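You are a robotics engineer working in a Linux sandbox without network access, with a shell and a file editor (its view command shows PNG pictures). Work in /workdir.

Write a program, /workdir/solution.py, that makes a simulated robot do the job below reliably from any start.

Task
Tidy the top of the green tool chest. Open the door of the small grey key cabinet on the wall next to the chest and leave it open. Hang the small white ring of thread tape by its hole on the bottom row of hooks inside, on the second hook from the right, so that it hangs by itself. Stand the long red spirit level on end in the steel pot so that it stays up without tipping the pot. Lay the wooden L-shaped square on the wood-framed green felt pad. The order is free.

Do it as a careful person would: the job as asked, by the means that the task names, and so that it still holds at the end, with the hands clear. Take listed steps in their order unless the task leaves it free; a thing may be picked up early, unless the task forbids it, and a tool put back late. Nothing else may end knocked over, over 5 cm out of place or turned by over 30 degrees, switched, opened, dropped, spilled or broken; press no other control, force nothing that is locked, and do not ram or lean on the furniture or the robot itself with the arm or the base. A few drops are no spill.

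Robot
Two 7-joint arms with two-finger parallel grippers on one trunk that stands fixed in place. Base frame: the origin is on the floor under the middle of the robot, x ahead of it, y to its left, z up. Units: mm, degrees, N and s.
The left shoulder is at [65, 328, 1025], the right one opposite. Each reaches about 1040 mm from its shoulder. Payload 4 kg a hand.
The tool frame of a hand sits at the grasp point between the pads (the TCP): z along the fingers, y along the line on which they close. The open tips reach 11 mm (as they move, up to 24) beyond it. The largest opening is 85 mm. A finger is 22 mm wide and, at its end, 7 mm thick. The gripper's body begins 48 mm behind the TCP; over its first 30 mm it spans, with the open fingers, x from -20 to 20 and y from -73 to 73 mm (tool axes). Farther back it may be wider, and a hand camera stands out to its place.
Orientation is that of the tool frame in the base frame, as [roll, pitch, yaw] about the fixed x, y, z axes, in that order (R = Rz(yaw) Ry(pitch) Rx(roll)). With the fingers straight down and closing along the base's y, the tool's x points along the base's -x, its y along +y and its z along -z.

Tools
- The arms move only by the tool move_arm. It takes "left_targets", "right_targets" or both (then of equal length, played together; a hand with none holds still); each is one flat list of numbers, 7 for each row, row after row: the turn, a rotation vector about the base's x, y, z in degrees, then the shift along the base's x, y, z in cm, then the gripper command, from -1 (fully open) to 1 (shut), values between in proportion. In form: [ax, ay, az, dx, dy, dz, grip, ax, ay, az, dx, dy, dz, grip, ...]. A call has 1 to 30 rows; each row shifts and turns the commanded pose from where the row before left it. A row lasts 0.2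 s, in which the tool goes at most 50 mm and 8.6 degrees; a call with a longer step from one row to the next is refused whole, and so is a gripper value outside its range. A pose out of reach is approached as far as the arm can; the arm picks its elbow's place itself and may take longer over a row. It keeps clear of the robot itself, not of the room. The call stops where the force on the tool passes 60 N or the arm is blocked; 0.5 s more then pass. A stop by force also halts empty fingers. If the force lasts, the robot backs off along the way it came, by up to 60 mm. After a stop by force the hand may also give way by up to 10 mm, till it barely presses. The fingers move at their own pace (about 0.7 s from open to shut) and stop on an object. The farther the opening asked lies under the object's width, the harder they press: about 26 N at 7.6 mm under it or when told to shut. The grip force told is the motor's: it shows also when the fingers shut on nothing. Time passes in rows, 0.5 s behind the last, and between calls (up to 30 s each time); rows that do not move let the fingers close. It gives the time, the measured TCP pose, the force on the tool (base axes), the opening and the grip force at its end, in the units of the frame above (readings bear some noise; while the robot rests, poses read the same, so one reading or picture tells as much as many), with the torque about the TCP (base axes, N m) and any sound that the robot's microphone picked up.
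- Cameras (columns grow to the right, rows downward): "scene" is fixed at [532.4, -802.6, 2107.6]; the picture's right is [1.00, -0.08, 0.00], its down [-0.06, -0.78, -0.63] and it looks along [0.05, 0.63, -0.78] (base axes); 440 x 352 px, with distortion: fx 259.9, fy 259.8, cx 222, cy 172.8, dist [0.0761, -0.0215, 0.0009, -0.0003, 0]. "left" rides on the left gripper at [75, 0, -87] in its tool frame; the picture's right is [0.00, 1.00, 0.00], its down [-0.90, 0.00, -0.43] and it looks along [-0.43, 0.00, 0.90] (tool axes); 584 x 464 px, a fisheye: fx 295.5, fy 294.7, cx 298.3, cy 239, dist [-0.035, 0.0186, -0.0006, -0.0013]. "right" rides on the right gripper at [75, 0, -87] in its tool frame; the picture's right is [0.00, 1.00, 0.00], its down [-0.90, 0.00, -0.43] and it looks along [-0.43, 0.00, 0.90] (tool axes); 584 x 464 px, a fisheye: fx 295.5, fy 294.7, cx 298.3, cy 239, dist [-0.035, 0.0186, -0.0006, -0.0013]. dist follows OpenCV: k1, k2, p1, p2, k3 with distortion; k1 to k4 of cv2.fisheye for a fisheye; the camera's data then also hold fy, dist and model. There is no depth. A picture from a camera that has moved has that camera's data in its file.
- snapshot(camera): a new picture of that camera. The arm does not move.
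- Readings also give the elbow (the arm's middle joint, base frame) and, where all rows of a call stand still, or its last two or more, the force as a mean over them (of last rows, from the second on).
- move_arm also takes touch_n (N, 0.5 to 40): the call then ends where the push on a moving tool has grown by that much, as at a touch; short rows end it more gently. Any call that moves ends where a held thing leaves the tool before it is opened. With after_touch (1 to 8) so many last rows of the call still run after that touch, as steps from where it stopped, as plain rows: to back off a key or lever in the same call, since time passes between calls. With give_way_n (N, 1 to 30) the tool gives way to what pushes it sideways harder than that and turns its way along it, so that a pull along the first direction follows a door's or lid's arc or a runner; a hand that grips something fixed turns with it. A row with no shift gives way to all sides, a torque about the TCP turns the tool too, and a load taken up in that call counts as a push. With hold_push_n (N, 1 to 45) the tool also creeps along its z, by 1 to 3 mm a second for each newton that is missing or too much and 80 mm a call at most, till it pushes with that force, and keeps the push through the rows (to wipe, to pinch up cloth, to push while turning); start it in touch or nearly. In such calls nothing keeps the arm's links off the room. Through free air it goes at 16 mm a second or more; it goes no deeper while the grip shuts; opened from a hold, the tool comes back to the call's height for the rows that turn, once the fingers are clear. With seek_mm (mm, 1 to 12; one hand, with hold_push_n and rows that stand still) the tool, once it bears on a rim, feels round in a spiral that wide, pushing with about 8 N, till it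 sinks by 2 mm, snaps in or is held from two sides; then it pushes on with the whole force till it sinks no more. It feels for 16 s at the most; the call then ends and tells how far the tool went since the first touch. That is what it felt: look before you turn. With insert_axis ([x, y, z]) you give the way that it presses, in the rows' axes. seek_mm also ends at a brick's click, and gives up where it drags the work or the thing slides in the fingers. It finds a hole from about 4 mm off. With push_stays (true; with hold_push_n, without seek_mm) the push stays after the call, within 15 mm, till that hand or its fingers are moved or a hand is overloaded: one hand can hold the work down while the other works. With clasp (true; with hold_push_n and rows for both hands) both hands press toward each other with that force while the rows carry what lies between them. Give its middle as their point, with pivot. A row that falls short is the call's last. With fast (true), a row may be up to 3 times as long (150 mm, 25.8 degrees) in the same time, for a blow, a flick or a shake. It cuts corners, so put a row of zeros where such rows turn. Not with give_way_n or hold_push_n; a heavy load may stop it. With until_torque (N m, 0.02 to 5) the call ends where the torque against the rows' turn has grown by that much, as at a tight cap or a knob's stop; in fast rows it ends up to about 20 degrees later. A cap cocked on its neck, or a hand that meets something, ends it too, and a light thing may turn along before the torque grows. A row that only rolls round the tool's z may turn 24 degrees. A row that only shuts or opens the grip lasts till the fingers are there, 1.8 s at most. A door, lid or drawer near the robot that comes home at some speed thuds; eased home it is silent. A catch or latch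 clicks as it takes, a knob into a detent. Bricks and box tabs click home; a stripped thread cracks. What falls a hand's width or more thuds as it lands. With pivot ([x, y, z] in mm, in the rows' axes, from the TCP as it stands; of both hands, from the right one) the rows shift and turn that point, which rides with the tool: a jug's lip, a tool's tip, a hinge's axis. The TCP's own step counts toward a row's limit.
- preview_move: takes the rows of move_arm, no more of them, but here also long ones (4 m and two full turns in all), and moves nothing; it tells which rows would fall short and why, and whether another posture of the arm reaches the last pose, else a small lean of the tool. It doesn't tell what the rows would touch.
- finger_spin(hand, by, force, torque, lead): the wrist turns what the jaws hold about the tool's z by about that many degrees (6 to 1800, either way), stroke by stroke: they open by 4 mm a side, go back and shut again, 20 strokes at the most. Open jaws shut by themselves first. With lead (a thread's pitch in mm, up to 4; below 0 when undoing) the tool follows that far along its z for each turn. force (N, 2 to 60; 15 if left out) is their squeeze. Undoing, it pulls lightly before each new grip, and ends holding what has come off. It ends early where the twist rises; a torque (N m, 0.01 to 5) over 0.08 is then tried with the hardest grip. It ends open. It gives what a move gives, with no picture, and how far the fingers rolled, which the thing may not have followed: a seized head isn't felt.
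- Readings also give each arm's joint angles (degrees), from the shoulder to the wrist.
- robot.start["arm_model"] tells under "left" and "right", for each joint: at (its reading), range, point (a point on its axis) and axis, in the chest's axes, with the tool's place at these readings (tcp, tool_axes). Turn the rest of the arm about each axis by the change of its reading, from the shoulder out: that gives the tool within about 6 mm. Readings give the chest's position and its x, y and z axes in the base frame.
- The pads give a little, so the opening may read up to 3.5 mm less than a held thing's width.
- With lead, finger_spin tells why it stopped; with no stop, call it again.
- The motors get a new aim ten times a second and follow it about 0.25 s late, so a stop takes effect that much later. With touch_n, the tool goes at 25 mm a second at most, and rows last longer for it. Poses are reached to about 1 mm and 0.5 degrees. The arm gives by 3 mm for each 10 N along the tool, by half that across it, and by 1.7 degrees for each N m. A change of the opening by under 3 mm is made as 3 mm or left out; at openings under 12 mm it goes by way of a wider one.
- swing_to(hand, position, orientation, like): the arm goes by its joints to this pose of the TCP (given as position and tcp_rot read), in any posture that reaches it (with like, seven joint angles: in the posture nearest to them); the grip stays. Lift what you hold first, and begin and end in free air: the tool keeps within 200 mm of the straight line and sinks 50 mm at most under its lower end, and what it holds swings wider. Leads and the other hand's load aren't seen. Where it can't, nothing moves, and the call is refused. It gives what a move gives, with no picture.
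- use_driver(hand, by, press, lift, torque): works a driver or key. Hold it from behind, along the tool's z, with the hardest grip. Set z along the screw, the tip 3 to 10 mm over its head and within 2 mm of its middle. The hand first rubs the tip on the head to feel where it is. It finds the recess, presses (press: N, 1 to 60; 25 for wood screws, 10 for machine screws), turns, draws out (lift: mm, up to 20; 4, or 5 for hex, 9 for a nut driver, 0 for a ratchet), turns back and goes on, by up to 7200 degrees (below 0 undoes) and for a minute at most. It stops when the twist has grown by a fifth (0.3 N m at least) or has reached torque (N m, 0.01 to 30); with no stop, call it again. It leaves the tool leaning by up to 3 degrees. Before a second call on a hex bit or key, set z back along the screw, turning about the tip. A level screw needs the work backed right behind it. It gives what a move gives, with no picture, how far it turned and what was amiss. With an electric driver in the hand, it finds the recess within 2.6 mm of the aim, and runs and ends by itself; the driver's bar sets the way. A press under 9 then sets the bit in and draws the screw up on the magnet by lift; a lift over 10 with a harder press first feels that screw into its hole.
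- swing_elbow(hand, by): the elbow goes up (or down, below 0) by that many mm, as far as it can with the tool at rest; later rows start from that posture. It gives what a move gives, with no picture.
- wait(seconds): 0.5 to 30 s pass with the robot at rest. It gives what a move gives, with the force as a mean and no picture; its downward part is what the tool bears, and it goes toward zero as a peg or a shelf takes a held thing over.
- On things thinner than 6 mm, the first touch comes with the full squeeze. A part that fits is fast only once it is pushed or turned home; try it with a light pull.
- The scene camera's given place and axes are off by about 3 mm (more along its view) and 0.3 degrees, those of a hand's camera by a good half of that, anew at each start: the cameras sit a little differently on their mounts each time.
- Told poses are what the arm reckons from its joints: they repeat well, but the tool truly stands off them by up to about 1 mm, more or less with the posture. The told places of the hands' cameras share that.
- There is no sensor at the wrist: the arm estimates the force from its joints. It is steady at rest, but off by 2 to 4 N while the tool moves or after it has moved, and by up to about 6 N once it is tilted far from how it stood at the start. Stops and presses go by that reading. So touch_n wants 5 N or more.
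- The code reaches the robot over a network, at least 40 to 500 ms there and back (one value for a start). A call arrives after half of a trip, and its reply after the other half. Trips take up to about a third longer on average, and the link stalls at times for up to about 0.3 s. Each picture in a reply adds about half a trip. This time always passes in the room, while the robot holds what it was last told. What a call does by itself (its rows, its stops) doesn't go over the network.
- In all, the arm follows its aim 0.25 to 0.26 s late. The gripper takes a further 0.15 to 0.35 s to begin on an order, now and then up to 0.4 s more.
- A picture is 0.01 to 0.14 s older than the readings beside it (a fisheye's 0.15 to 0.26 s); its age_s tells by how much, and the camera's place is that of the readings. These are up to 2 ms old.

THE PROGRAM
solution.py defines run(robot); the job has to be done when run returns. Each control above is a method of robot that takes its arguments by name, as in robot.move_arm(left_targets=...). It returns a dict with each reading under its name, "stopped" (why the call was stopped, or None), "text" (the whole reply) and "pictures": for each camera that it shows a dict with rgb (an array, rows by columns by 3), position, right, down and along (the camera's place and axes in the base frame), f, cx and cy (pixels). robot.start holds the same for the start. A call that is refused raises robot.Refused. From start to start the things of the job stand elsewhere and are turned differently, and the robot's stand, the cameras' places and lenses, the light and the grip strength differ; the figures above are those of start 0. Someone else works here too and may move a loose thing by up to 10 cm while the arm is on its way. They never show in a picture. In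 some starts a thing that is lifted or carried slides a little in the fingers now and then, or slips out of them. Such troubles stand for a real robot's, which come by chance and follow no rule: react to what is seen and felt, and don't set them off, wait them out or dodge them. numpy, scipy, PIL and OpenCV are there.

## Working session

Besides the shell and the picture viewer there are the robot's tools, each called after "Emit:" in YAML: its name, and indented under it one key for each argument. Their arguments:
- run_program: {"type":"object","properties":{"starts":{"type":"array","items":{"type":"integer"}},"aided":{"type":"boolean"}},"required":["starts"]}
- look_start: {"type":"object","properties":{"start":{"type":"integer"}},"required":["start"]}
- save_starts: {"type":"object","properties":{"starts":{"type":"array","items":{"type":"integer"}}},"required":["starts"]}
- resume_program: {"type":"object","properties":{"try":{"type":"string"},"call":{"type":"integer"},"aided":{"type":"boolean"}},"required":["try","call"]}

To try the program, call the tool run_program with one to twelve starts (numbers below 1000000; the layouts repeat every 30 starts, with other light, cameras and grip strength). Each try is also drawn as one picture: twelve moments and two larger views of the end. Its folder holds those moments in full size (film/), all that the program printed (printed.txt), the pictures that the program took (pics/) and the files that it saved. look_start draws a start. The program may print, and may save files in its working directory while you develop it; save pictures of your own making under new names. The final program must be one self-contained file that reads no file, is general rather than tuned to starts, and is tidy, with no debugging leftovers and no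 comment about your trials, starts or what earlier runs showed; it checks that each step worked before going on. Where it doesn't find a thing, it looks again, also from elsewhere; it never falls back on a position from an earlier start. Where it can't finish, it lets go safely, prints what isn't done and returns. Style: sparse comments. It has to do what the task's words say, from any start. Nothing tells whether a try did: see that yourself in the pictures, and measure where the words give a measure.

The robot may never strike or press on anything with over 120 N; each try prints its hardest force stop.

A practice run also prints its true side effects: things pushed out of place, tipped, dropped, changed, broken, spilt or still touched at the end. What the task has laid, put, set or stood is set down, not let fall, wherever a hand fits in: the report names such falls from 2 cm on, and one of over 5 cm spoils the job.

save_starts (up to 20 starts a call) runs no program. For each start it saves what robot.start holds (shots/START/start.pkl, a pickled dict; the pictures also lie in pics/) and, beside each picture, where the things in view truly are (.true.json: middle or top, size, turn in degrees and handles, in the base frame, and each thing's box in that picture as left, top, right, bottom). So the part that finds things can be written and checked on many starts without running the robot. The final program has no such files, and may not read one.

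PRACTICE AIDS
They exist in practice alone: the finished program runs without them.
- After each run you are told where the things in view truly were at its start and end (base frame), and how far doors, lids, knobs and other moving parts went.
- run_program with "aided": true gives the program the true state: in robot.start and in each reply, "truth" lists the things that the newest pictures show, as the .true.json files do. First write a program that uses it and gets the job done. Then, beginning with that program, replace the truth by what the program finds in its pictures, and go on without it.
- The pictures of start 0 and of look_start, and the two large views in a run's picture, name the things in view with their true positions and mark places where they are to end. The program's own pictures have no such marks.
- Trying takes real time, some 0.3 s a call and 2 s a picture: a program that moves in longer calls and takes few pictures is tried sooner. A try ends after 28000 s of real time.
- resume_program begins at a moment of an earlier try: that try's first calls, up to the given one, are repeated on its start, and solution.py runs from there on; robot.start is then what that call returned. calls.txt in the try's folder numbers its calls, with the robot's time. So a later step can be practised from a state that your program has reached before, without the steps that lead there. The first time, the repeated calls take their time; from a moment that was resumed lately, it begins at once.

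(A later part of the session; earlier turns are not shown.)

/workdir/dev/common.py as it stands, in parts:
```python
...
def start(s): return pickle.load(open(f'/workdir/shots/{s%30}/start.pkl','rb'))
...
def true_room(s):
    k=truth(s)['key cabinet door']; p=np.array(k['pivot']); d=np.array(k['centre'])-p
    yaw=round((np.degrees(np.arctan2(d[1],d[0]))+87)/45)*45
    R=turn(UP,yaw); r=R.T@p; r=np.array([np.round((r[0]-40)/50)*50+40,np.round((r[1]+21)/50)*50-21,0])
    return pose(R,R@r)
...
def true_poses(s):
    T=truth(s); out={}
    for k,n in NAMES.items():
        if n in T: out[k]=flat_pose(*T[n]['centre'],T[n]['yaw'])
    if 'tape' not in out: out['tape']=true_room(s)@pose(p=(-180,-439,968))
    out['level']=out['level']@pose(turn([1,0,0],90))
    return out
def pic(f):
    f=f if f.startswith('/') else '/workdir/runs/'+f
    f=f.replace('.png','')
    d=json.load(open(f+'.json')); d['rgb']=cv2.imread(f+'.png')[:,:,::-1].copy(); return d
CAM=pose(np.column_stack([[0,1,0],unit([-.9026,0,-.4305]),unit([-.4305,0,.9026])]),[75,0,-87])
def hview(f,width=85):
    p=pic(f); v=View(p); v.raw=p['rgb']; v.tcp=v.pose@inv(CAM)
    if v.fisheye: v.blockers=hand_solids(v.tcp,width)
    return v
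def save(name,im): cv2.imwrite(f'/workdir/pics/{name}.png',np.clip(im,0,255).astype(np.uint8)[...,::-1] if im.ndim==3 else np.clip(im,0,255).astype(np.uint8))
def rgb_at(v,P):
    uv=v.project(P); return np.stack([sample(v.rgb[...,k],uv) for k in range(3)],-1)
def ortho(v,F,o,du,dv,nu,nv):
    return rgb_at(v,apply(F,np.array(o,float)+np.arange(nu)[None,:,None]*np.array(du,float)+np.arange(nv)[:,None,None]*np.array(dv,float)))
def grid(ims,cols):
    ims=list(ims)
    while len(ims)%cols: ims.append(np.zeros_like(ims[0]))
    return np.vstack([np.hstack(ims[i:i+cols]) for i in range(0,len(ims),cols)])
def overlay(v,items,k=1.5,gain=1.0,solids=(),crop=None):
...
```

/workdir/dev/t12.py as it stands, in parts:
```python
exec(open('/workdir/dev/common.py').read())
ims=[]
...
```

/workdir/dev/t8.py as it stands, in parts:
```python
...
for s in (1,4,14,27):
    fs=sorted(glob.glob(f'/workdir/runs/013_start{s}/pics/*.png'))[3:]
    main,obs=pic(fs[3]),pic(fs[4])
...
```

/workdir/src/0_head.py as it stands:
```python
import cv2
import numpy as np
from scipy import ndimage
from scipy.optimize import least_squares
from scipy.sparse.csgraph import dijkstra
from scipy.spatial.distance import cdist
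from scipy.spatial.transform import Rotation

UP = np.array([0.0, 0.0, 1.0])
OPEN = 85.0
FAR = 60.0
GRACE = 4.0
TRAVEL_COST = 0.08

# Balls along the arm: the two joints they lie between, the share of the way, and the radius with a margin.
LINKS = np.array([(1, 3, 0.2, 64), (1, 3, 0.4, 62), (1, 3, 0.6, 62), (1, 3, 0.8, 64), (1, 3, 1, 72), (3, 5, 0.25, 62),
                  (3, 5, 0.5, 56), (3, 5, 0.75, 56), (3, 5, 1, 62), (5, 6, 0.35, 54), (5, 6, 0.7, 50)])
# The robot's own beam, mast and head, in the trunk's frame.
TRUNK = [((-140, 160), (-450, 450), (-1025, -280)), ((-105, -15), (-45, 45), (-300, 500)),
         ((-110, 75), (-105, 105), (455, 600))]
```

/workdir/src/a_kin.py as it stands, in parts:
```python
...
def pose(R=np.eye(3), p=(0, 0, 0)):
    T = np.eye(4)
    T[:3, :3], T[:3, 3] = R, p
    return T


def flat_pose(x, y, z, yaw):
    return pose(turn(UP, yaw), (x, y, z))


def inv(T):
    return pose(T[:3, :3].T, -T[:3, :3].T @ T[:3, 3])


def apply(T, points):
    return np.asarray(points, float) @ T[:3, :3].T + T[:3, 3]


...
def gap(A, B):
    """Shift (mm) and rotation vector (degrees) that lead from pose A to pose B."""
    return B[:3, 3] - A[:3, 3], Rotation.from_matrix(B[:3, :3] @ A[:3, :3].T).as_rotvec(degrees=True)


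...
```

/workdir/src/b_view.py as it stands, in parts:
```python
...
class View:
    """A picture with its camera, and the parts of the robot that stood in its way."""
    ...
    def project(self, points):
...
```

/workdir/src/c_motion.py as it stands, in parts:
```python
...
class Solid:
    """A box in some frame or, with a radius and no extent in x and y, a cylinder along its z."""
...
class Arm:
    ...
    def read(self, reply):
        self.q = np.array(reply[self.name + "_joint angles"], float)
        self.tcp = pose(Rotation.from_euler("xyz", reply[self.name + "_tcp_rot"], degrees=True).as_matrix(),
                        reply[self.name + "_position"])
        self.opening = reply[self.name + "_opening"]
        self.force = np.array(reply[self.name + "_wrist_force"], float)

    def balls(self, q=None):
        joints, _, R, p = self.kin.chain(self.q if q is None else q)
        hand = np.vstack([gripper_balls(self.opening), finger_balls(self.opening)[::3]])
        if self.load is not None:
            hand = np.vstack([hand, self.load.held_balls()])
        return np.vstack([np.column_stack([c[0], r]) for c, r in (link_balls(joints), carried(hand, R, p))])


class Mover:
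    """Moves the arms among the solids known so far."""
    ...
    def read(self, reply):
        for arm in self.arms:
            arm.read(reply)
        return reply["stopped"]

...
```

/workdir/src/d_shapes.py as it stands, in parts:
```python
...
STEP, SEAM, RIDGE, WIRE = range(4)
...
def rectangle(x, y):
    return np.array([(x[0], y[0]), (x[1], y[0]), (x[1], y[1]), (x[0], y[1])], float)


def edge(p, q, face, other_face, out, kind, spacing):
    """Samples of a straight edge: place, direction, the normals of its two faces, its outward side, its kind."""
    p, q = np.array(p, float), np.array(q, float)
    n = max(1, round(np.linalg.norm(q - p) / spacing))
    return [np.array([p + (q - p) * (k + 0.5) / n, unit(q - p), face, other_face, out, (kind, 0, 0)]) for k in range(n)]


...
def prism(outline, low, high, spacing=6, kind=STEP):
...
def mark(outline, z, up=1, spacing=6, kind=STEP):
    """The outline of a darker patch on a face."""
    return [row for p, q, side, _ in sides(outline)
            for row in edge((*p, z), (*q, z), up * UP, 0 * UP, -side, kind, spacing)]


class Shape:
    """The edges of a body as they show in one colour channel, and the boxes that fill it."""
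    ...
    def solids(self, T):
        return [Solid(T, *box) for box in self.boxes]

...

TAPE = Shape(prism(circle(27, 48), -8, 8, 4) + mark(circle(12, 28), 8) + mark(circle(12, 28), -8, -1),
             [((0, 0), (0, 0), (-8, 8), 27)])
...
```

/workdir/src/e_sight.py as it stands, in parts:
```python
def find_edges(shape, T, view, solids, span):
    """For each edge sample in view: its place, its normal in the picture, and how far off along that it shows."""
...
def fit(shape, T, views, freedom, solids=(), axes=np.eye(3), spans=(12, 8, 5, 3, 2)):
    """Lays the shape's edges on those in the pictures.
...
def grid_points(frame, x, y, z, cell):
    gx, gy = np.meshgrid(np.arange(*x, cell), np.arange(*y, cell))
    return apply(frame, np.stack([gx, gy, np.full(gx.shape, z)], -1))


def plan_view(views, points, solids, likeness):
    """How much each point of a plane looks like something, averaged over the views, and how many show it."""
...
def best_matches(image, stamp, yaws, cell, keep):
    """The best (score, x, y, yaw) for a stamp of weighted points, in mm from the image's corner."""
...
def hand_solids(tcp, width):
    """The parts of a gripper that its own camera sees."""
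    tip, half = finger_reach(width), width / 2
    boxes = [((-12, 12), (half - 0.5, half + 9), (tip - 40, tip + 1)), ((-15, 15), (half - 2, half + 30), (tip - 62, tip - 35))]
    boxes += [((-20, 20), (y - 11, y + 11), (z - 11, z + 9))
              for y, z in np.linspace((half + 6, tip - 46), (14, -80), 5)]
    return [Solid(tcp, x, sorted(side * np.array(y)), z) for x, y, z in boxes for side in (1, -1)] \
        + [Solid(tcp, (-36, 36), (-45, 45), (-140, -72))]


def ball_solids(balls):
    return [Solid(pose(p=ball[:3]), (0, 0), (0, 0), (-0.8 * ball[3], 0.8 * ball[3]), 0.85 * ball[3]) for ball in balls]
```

View /workdir/pics/a.png

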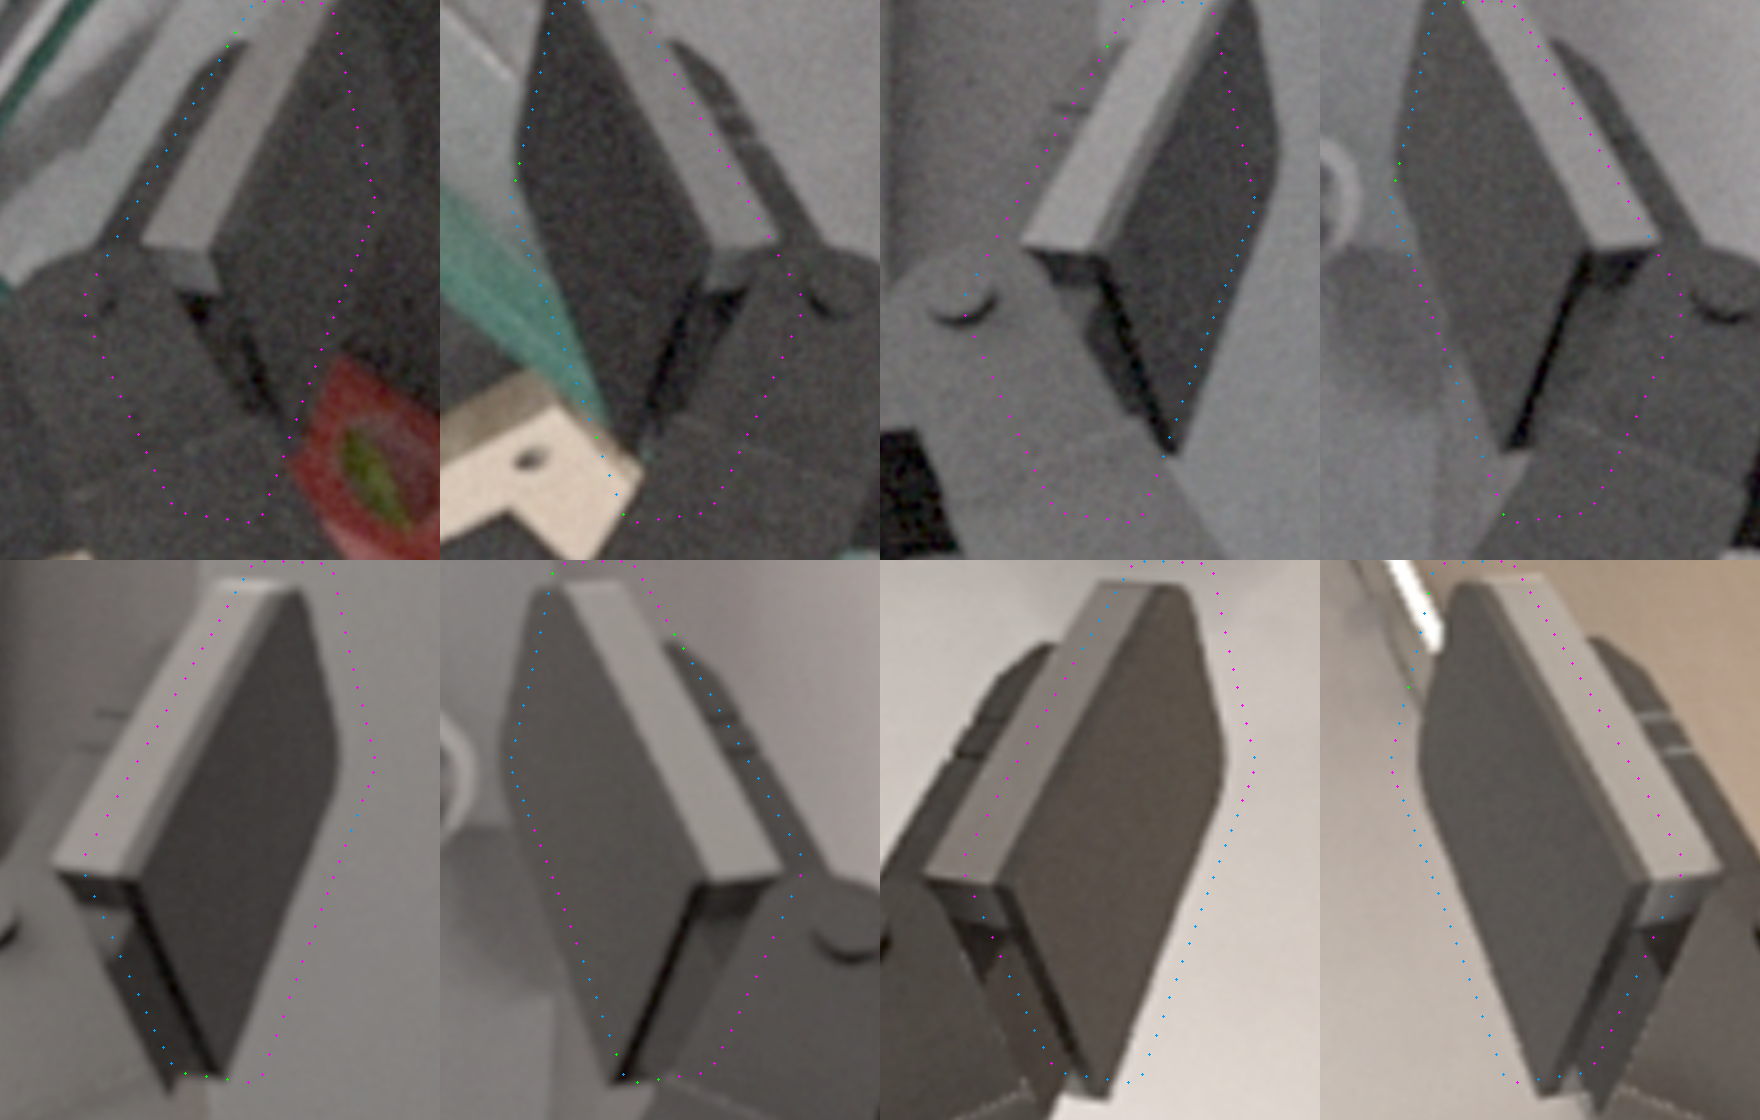

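View /workdir/pics/m0.png

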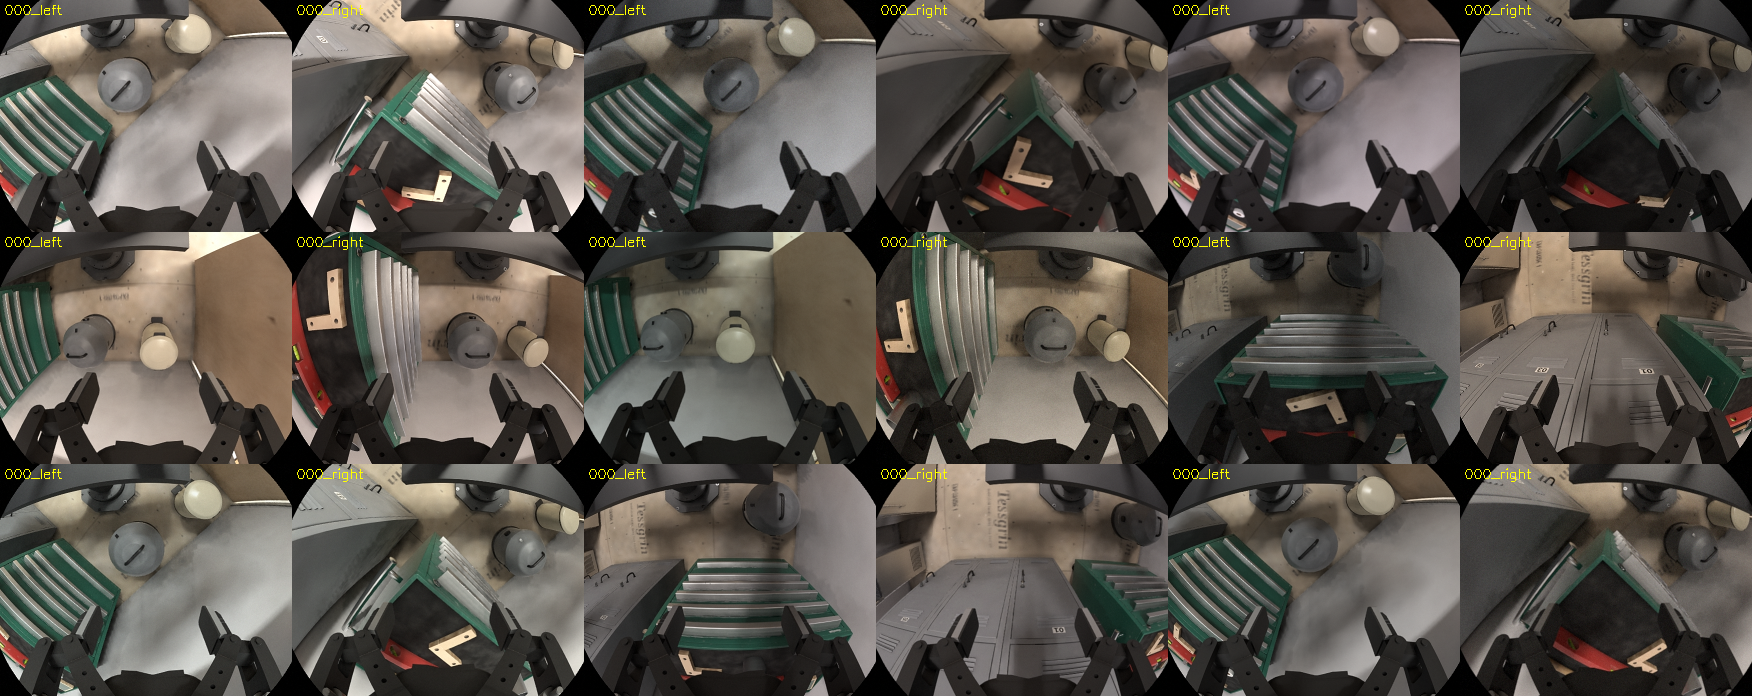

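```bash
cd /workdir && cat > dev/t13.py <<'E'
exec(open('/workdir/dev/common.py').read())
np.set_printoptions(precision=2)
X=np.array([1.,0,0]); Y=np.array([0,1.,0])
def fingers(p):
    x,yi,yo,z0,z1,yp,zp,xp=p; rows=[]; ids=[]
    for s in (1,-1):
        for i,(a,b,out,kind) in enumerate([((x,s*yi,z0+1),(x,s*yi,z1-1),-s*Y,STEP),((x,s*yo,z0+1),(x,s*yo,z1-8),s*Y,STEP),((x,s*(yi+1),z0),(x,s*(yo-1),z0),-UP,STEP),((x,s*(yi+1),z1),(x,s*(yo-1),z1),UP,SEAM),
             ((x-3,s*yp,zp),(3-x,s*yp,zp),UP,SEAM),((xp,s*yp,z1-3),(xp,s*yp,z0+3),-X,SEAM)]):
            r=edge(a,b,X,0*X,out,kind,0.6 if i in(2,3) else 1.5); rows+=r; ids+=[i]*len(r)
    return Shape(rows,[],contrast=6),np.array(ids)
V=[hview(f'/workdir/shots/{s}/pics/000_{c}') for s in range(30) for c in ('left','right')]
for v in V: v.blockers=[]
p=np.array([11,43.7,49.5,-26.5,11,42.5,11,-11.])
for it in range(6):
    F,ids=fingers(p); E=[]; R=[[] for _ in range(6)]; SH=[]
    for v in V:
        T,sh,n=fit(F,v.tcp,[v],(5,5,5,0,0,0),axes=v.tcp[:3,:3],spans=(5,4,3,2,1,1))
        E.append(apply(inv(v.tcp),T[:3,3])); SH.append(sh)
        P,nn,f,ok=find_edges(F,T,v,(),1.2)
        out=F.edges[:,4]@T[:3,:3].T; k=((v.project(P+.1*out)-v.project(P))*nn).sum(1)*10
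        for i in range(6):
            m=ok&(ids==i)
            if m.sum()>3: R[i].append(np.median(f[m]/k[m]))
    E=np.array(E); r=[np.median(x) for x in R]
    print(p,'mean',E.mean(0),'sd',E.std(0),'res',np.array(r),[len(x) for x in R],np.array([np.std(x) for x in R]),np.min(SH))
    p+=[0,-r[0],r[1],-r[2],r[3],0,r[4],-r[5]]
print(np.sort(SH))
for s in (1,4,7,14,19,27):
    for f in sorted(glob.glob(f'/workdir/runs/013_start{s}/pics/*.png')):
        if 'scene' in f or ('left' in f)!=(s in(7,19)): continue
        v=hview(f); v.blockers=[]
        T,sh,n=fit(F,v.tcp,[v],(5,5,5,0,0,0),axes=v.tcp[:3,:3],spans=(5,4,3,2,1,1))
        e=apply(inv(v.tcp),T[:3,3]); line=f'{s} {f[-13:-4]} {e} {sh:.2f}'
        v=hview(f); v.pose[:3,3]-=T[:3,3]-v.tcp[:3,3]; P=true_poses(s)
        S={'tape':TAPE,'level':LEVEL,'pot':POT,'square':SQUARE,'pad':PAD}
        for k in P:
            so=[x for j in P if j!=k for x in S[j].solids(P[j])]
            T,sh,n=fit(S[k],P[k],[v],(20,20,0,0,0,10 if k not in('tape','pot') else 0),so)
            if n>50: line+=f' {k} {gap(P[k],T)[0][:2].round(1)}'
        print(line)
E
python dev/t13.py
```

```text
[ 11.   43.7  49.5 -26.5  11.   42.5  11.  -11. ] mean [ 0.56 -0.03 -0.43] sd [1.38 1.1  1.92] res [-0.21 -0.46 -0.01 -0.1   0.02 -0.08] [60, 60, 60, 21, 60, 60] [0.04 0.05 0.08 0.68 0.14 0.08] 0.7471264367816092
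[ 11.    43.91  49.04 -26.49  10.9   42.5   11.02 -10.92] mean [ 0.56 -0.03 -0.45] sd [1.38 1.1  1.91] res [-0.01 -0.   -0.01 -0.12  0.01 -0.02] [60, 60, 60, 20, 60, 60] [0.03 0.03 0.08 0.7  0.16 0.08] 0.7470588235294118
[ 11.    43.92  49.04 -26.47  10.77  42.5   11.03 -10.89] mean [ 0.56 -0.03 -0.46] sd [1.38 1.1  1.91] res [-0.    0.   -0.02 -0.14  0.   -0.01] [60, 60, 60, 19, 60, 60] [0.03 0.03 0.08 0.73 0.16 0.08] 0.7440476190476191
[ 11.    43.92  49.04 -26.46  10.64  42.5   11.03 -10.88] mean [ 0.55 -0.03 -0.47] sd [1.38 1.1  1.91] res [-0.    0.01 -0.01 -0.25  0.01 -0.  ] [60, 60, 60, 20, 60, 60] [0.03 0.03 0.08 1.03 0.16 0.08] 0.7440476190476191
[ 11.    43.92  49.05 -26.45  10.39  42.5   11.05 -10.88] mean [ 0.55 -0.03 -0.48] sd [1.38 1.1  1.91] res [-0.01  0.   -0.01 -0.08  0.01  0.  ] [60, 60, 60, 21, 60, 60] [0.03 0.03 0.08 1.13 0.16 0.09] 0.7559523809523809
[ 11.    43.93  49.05 -26.44  10.31  42.5   11.05 -10.88] mean [ 0.54 -0.03 -0.48] sd [1.38 1.1  1.91] res [-0.    0.01 -0.01 -0.05  0.01 -0.01] [60, 60, 60, 23, 60, 60] [0.03 0.03 0.08 1.13 0.16 0.09] 0.75
[0.75 0.76 0.76 0.77 0.77 0.77 0.78 0.79 0.79 0.8  0.8  0.8  0.8  0.81 0.83 0.83 0.84 0.85 0.85 0.85 0.85 0.87 0.87 0.87 0.88 0.88 0.88 0.88 0.88 0.89 0.89 0.9  0.9
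 0.9  0.9  0.9  0.91 0.91 0.91 0.91 0.91 0.92 0.92 0.92 0.92 0.93 0.93 0.93 0.93 0.93 0.93 0.93 0.93 0.93 0.93 0.94 0.94 0.95 0.95 0.96]
1 000_right [ 0.86 -2.17 -1.37] 0.85 level [-0.7  0.8] square [-0.8  1.1]
1 005_right [ 0.84 -2.13 -1.26] 0.78 level [ 0.2 -0.2] pad [1.8 0.7]
1 008_right [ 0.83 -2.13 -1.27] 0.77 tape [0.7 0.8] level [ 0.  -0.1] pot [0.3 0.4] pad [ 1.6 -0. ]
1 015_right [ 0.86 -2.12 -1.36] 0.77 level [0.4 0.8] pot [0.3 1.5] pad [1.8 1.6]
1 021_right [ 0.85 -2.15 -1.4 ] 0.92
1 040_right [ 0.83 -2.13 -1.3 ] 0.74 level [0.2 1.6] pot [-0.   2.3] pad [1.  2.5]
4 000_right [ 0.13  0.27 -0.54] 0.89 level [ 1.  -2.1] square [ 0.3 -0.4]
4 005_right [ 0.11  0.25 -0.6 ] 0.85 level [ 0.8 -0.2] pad [ 2.1 -0.1]
4 008_right [ 0.11  0.27 -0.58] 0.75 tape [0.7 0.6] level [0.1 0.2] pad [1.1 0.4]
4 015_right [ 0.13  0.27 -0.56] 0.88 level [1.4 0. ] pot [1.2 0.9] square [0.4 0.3] pad [2.4 0.2]
4 021_right [ 0.11  0.25 -0.59] 0.93
4 038_right [ 0.12  0.27 -0.55] 0.85 level [1.  0.3] square [-0.1  0.4] pad [2.3 0.6]
7 /000_left [ 0.5  -0.14  2.44] 0.77 square [ 2.9 -1.4]
7 /005_left [ 0.51 -0.15  2.37] 0.69 level [ 1. -1.] pot [ 1.4 -0.5] square [ 0.7 -0.7] pad [ 1.9 -0.2]
7 /008_left [ 0.47 -0.16  2.48] 0.68 tape [ 1.1 -0.1] level [ 0.9 -2. ] pad [ 1.7 -0.3]
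7 /012_left [ 0.51 -0.16  2.4 ] 0.81 tape [2.  0.9] level [ 1.5 -0.3] pot [1.4 0.3] square [ 1.4 -0.1] pad [2.5 0.8]
7 /017_left [ 0.5  -0.16  2.34] 0.93
7 /021_left [ 0.49 -0.13  2.5 ] 0.74 level [1.3 0.5] pot [1.1 0.1] square [0.8 0.1] pad [2.3 0.3]
14 000_right [-0.16  1.41  6.36] 0.80
14 005_right [-0.15  1.41  6.38] 0.80 level [ 1.  -1.3] square [ 1.4 -0.9] pad [ 3.3 -1.4]
14 008_right [-0.18  1.39  6.38] 0.68 tape [0.4 0. ] level [-0.5 -1.2] pot [ 0.1 -0.4] pad [ 1.4 -1.5]
14 013_right [-0.15  1.4   6.37] 0.75 level [ 0.7 -0.6] pot [1.  0.1] pad [ 3.1 -0.7]
14 018_right [-0.16  1.4   6.32] 0.93
14 043_right [-0.17  1.37  6.36] 0.71 tape [1.8 1.2] level [1.3 0.8] pot [1.1 1.3] square [1.9 1.1] pad [2.8 0.8]
19 /000_left [-0.12 -0.08 -0.95] 0.85
19 /006_left [-0.15 -0.05 -0.98] 0.70 level [ 0.3 -0.3] pot [-0.6  0. ] pad [-0.4  1. ]
19 /010_left [-0.17 -0.1  -0.93] 0.75 tape [-0.5  0.4] level [ 0.7 -1. ] pad [0.3 1. ]
19 /015_left [-0.14 -0.07 -1.04] 0.79 tape [-0.5  0.5] level [0.2 0.5] pot [-0.7  0.2] square [ 0.1 -0.8] pad [-0.5  1.2]
19 /020_left [-0.15 -0.09 -1.06] 0.93
27 000_right [ 0.69 -0.11 -0.43] 0.89
27 005_right [ 0.66 -0.1  -0.39] 0.84 level [-0.9 -1.4] pot [-0.6 -0.5] pad [ 0.6 -2.4]
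27 008_right [ 0.66 -0.11 -0.37] 0.84 tape [-0.2 -1.2] level [-1.6 -1. ] pad [-0.1 -1.7]
27 014_right [ 0.69 -0.09 -0.43] 0.83 tape [ 1.4 -1.8] level [ 0.1 -1.8] square [-5.  -0.7] pad [ 1.5 -2.4]
27 022_right [ 0.69 -0.13 -0.46] 0.93
27 039_right [ 0.68 -0.11 -0.38] 0.85 level [-0.4 -2. ] pot [-0.1 -0.9] pad [ 0.8 -2.8]
```

```bash
cd /workdir
python - <<'E'
s=open('src/d_shapes.py').read()
s=s.replace('''TAPE = Shape(''','''def finger_edges(side):
    """The light strip along an open finger, and the far edges of its pad."""
    x, y = np.eye(3)[:2] * [[1], [side]]
    inner, outer, pad = side * 43.9, side * 49.05, side * 42.5
    lines = [((11, inner, -25), (11, inner, 10), -y, STEP, 1.5), ((11, outer, -25), (11, outer, 3), y, STEP, 1.5),
             ((11, inner + side, -26.5), (11, outer - side, -26.5), -UP, STEP, 0.6),
             ((8, pad, 11), (-8, pad, 11), UP, SEAM, 1.5), ((-10.9, pad, 8), (-10.9, pad, -23), -x, SEAM, 1.5)]
    return [row for p, q, out, kind, spacing in lines for row in edge(p, q, x, 0 * x, out, kind, spacing)]


FINGERS = Shape(finger_edges(1) + finger_edges(-1), [], contrast=6)
TAPE = Shape(''')
open('src/d_shapes.py','w').write(s)
s=open('src/e_sight.py').read()
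s=s.replace("+ [Solid(tcp, (-36, 36), (-45, 45), (-140, -72))]","+ [Solid(tcp, (-36, 36), (-45, 45), (-140, -72)), Solid(tcp, (-20, 20), (-20, 20), (-80, -61))]")
open('src/e_sight.py','w').write(s)
s=open('dev/common.py').read()
s=s.replace("""    if v.fisheye: v.blockers=hand_solids(v.tcp,width)
""","""    if v.fisheye:
        f0=f if f.startswith('/') else '/workdir/runs/'+f
        f0=os.path.dirname(f0)+'/000_'+('left' if 'left' in os.path.basename(f0) else 'right')
        if f0 not in _cal and os.path.exists(f0+'.png'):
            u=View(pic(f0)); t=u.pose@inv(CAM)
            _cal[f0]=apply(inv(t),fit(FINGERS,t,[u],(5,5,5,0,0,0),axes=t[:3,:3],spans=(5,4,3,2,1,1))[0][:3,3])
        v.pose[:3,3]-=v.tcp[:3,:3]@_cal.get(f0,np.zeros(3))
        v.blockers=hand_solids(v.tcp,width)
""").replace("def hview","_cal={}\ndef hview")
open('dev/common.py','w').write(s)
E
cat > dev/t14.py <<'E'
exec(open('/workdir/dev/common.py').read())
# measure the rim: profiles across each side, triangulated from the overviews
V=[(hview(f),true_room(s)) for s in (1,4,7,14,19,27) for f in [sorted(glob.glob(f'/workdir/runs/013_start{s}/pics/*.png'))[i] for i in (3,4,5)]]
V+=[(hview(f'/workdir/shots/{s}/pics/000_{c}'),true_room(s)) for s in (0,1,4,6,7,8,19,22) for c in ('left','right')]
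def chest(p):
    hx,hy,top,w=p
    return Shape(prism(rectangle((-hx,hx),(-hy,hy)),-500,top,15)+prism(rectangle((w-hx,hx-w),(w-hy,hy-w))[::-1],0,top,15),[((-hx,hx),(-hy,hy),(-500,0))]+[((-hx,hx),y,(0,top)) for y in((-hy,w-hy),(hy-w,hy))]+[(x,(-hy,hy),(0,top)) for x in((-hx,w-hx),(hx-w,hx))],'green',8)
def res(p):
    C=chest(p[2:]); out=[]
    for v,room in V:
        T=room@pose(p=(p[0],p[1],960)); P,n,f,ok=find_edges(C,T,v,(),5)
        m=ok&(P[:,2]>955); out.append(np.minimum(np.abs(f[m]),2.5)-2.5)
    return np.concatenate(out).sum()
from scipy.optimize import minimize
p=np.array([-390,-560,338,229,8,6.])
for it in range(3):
    for i in range(6):
        c=[(res(p+d*np.eye(6)[i]),d) for d in (-3,-1,0,1,3)]; p[i]+=min(c)[1]
    print(p,min(c)[0])
C=chest(p[2:]); save('a',grid([overlay(v,[(C,r@pose(p=(p[0],p[1],960)))],1.5,1.6) for v,r in (V[0],V[7],V[19],V[26])],2))
E
python dev/t14.py
```

```text
[-390. -560.  341.  229.    9.    7.] -6737.874207661225
[-391. -560.  341.  229.   10.    7.] -6848.183783022044
[-391. -559.  341.  229.   10.    7.] -7009.9947661554725
```

View /workdir/pics/a.png

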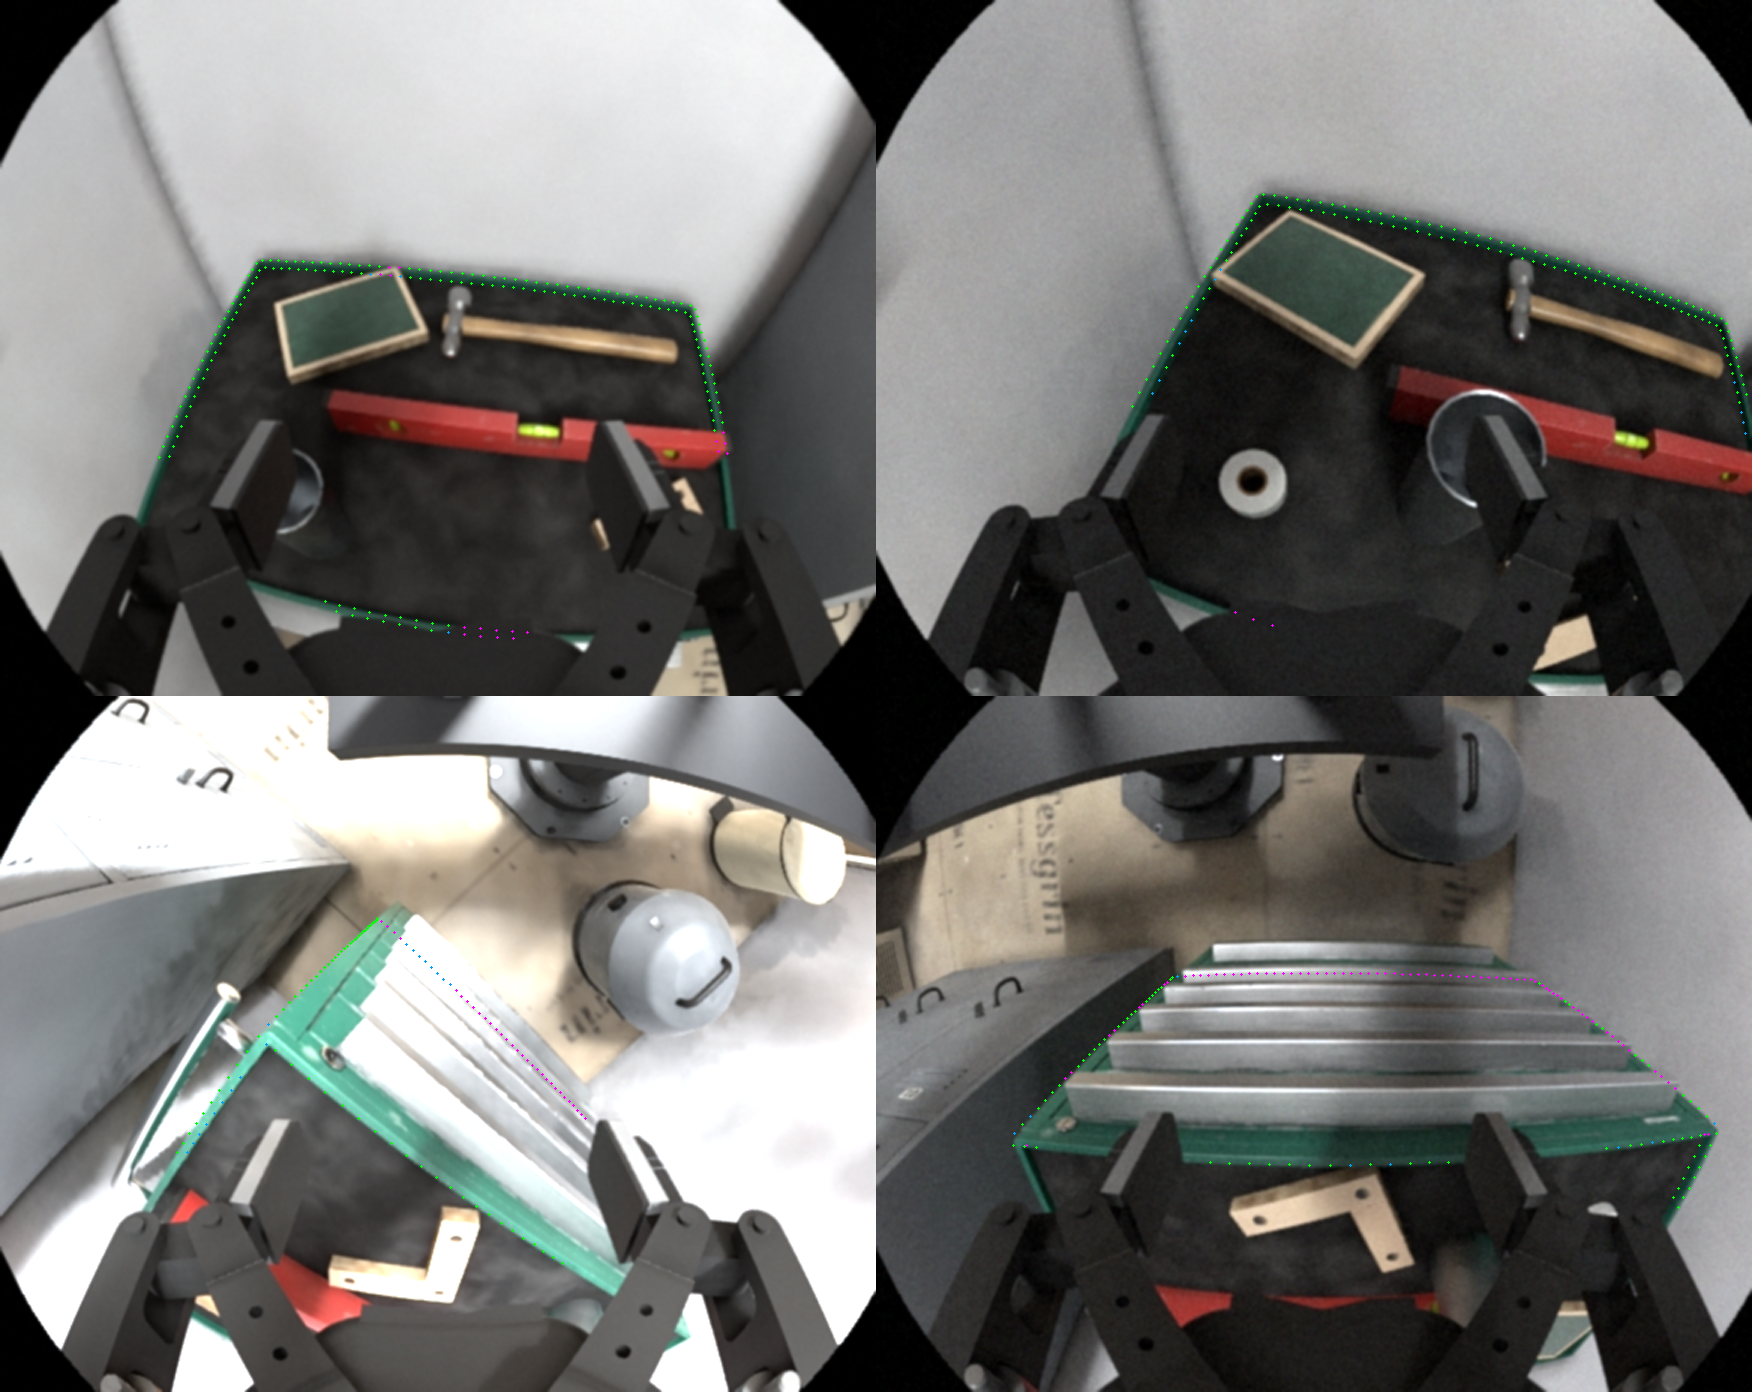

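```bash
cd /workdir && python - <<'E'
s=open('src/d_shapes.py').read()
s+='''# The chest's origin is the middle of its mat; its y points out of its drawer side.
CHEST = Shape([row for row in prism(rectangle((-341, 341), (-229, 229)), -150, 10, 15) if row[0, 2] > -150]
              + prism(rectangle((-334, 334), (-222, 222))[::-1], 0, 10, 15),
              [((-341, 341), (-229, 229), (-900, 0)), ((-341, 341), (-229, -222), (0, 10)), ((-341, 341), (222, 229), (0, 10)),
               ((-341, -334), (-229, 229), (0, 10)), ((334, 341), (-229, 229), (0, 10))], "green", 8)
'''
open('src/d_shapes.py','w').write(s)
s=open('src/e_sight.py').read()
s+='''

def find_chest(views):
    """The pose of the chest's top, by its green rim round a dark mat, and the number of rim samples found."""
    corner = pose(p=(-300, -1500, MAT))
    image, _ = plan_view(views, grid_points(corner, (0, 1900), (0, 3000), 6, 10), (), green)
    rim, inside = (np.array([row[0, :2] for row in mark(rectangle((-x, x), (-y, y)), 0, 1, 10)])
                   for x, y in ((338, 226), (312, 200)))
    stamp = np.vstack([np.pad(rim, ((0, 0), (0, 1)), constant_values=1), np.pad(inside, ((0, 0), (0, 1)), constant_values=-1)])
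    found = []
    for _, x, y, yaw in best_matches(image, stamp, np.arange(0, 180, 3), 10, 6):
        T = corner @ flat_pose(x, y, 0, yaw)
        if T[:2, 1] @ T[:2, 3] > 0:
            T = T @ flat_pose(0, 0, 0, 180)
        found.append(fit(CHEST, T, views, (30, 30, 0, 0, 0, 5), spans=(25, 15, 10, 6, 4)))
    return max(found, key=lambda f: f[2])
'''
open('src/e_sight.py','w').write(s)
s=open('src/0_head.py').read()
s=s.replace("FAR = 60.0","MAT = 960.0\nFAR = 60.0")
open('src/0_head.py','w').write(s)
E
cat > dev/t15.py <<'E'
exec(open('/workdir/dev/common.py').read())
class Rb: pass
for s in range(30):
    r=Rb(); r.start=start(s); m=Mover(r); t=time.time()
    V=[hview(f'/workdir/shots/{s}/pics/000_{c}') for c in ('left','right','scene')]
    V[2].blockers=[x for a in m.arms for x in ball_solids(a.balls())]+m.solids['trunk']
    out=f'{s}'
    for vs in (V,V[:2],V[2:]):
        T,sh,n=find_chest(vs); d,rr=gap(true_room(s)@pose(p=(-391,-559,960)),T); out+=f' | {d[:2]} {rr[2]:.1f} {sh:.2f} {n}'
    print(out,'%.1f'%(time.time()-t))
E
python dev/t15.py
```

```text
0 | [0.3 3.2] 0.5 0.63 203 | [   0.5 -158.6] 89.9 0.83 57 | [-0.7  7.1] -0.2 0.80 213 2.1
1 | [ 2.4 -3.6] -1.0 0.64 198 | [-165.1  169.3] -0.1 0.17 36 | [ 3.2 -6.9] 0.2 0.91 254 1.9
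2 | [ 3.3 -2.9] -0.9 0.46 150 | [-164.9  167.9] -0.1 0.15 32 | [12.5 -5. ] -0.0 0.79 209 2.1
3 | [ 0.7 -1.6] -0.7 0.33 72 | [ 0.7 -1.8] -0.7 1.00 59 | [ 5.  13.7] 1.0 0.35 52 1.9
4 | [3.2 0.4] -0.0 0.81 259 | [-290.5  451.3] 0.1 0.31 45 | [5.8 0.2] -0.1 0.82 228 2.0
5 | [ 1.6 -1.6] -0.3 0.85 276 | [   1.6 -158.7] 90.0 0.78 59 | [ 0.3 -3.6] 0.0 0.91 243 1.7
6 | [ 1.5 -1. ] 0.1 0.68 151 | [-261.2  469.4] 0.5 0.24 32 | [1.9 0.1] 0.2 0.77 153 1.8
7 | [1.6 0. ] -0.1 0.45 112 | [1.6 1.5] -0.2 0.85 71 | [-11.1  -2.3] 0.1 0.89 149 1.7
8 | [4.  4.3] 0.3 0.78 222 | [-28.4 -29.6] 0.1 0.76 48 | [3.3 6.7] -0.3 0.79 204 1.8
9 | [2.5 2.9] 0.3 0.60 214 | [2.3 2.6] 0.2 1.00 58 | [10.5  7.4] -0.2 0.82 249 2.0
10 | [ -8.5 166.8] 90.4 0.33 135 | [-163.6  168.4] 0.0 0.16 33 | [-7.8 10.4] 0.2 0.93 186 1.9
11 | [ 4.5 -9.7] -2.0 0.41 120 | [-164.1  168.5] 0.0 0.15 32 | [  8.3 -17.3] -0.1 0.77 206 2.0
12 | [ 2.1 -0.6] -0.3 0.75 194 | [-166.2  168.8] -0.0 0.15 32 | [ 3.7 -3.3] 0.0 0.78 182 1.8
13 | [1.5 4. ] 0.1 0.77 196 | [-584.2   55.6] -0.2 0.23 33 | [4.7 6.3] -0.0 0.88 201 1.8
14 | [ 0.9 -1.2] -0.6 0.71 158 | [0.7 2.6] 0.0 1.00 28 | [-3.3 -7.6] -0.1 0.85 165 1.9
15 | [1.2 0.2] -0.3 0.54 186 | [   0.4 -157.4] 89.8 0.73 63 | [ 9.6 -2.2] -0.3 0.79 221 2.0
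16 | [1.9 0.5] -0.0 0.53 104 | [   1.7 -158.1] 89.9 0.70 62 | [169.2  -6.9] 90.2 0.37 45 1.8
17 | [-140.3  -14.8] 88.7 0.32 113 | [   3.  -158.6] 89.8 0.79 55 | [13.8 -5.5] 0.5 0.62 171 1.8
18 | [2.6 1. ] 0.1 0.69 228 | [   2.2 -158.4] 89.9 0.71 54 | [4.8 5. ] -0.2 0.77 210 2.1
19 | [0.9 5.3] -0.4 0.37 99 | [0.  2.2] -0.0 0.98 43 | [14.3  9.6] -0.4 0.81 180 1.9
20 | [5.  7.9] 0.4 0.77 225 | [ -29.1 -187.2] 90.1 0.64 46 | [5.1 9.7] 0.1 0.76 201 1.8
21 | [-1.   3.4] 0.4 0.59 186 | [-568.6  228.8] 90.0 0.27 41 | [-4.4  4.9] 0.2 0.71 204 1.9
22 | [2.6 0.8] -0.3 0.66 200 | [   1.5 -157.9] 89.6 0.84 27 | [6.2 0.4] 0.2 0.79 219 2.0
23 | [ 4.1 -2.9] 0.1 0.67 165 | [-290.4  447.7] 0.0 0.24 36 | [11.5 -2.2] -0.3 0.79 162 1.9
24 | [2.3 1.8] -0.1 0.54 177 | [2.1 3.9] 0.2 1.00 58 | [-2.7 -5.5] 0.2 0.97 257 1.8
25 | [ 1.  -3.6] -0.6 0.81 250 | [1.7 1.4] -0.0 1.00 29 | [ 3.1 -5.9] 0.2 0.95 265 1.9
26 | [0.1 5.3] 0.6 0.66 182 | [-162.8  166.3] 0.3 0.16 33 | [-3.5  5. ] 0.2 0.76 182 1.8
27 | [-4.8  1. ] -0.0 0.62 172 | [109.5 473.9] 0.0 0.28 43 | [-5.1  3.1] -0.2 0.61 151 2.0
28 | [2.1 0.3] -0.1 0.92 229 | [1.8 1.8] 0.1 1.00 58 | [4.4 1.1] -0.2 0.89 171 2.1
29 | [0.2 6.6] 0.9 0.61 180 | [-81.3 211.5] 113.3 0.22 32 | [ 2.4 11.5] -0.3 0.74 194 2.1
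```

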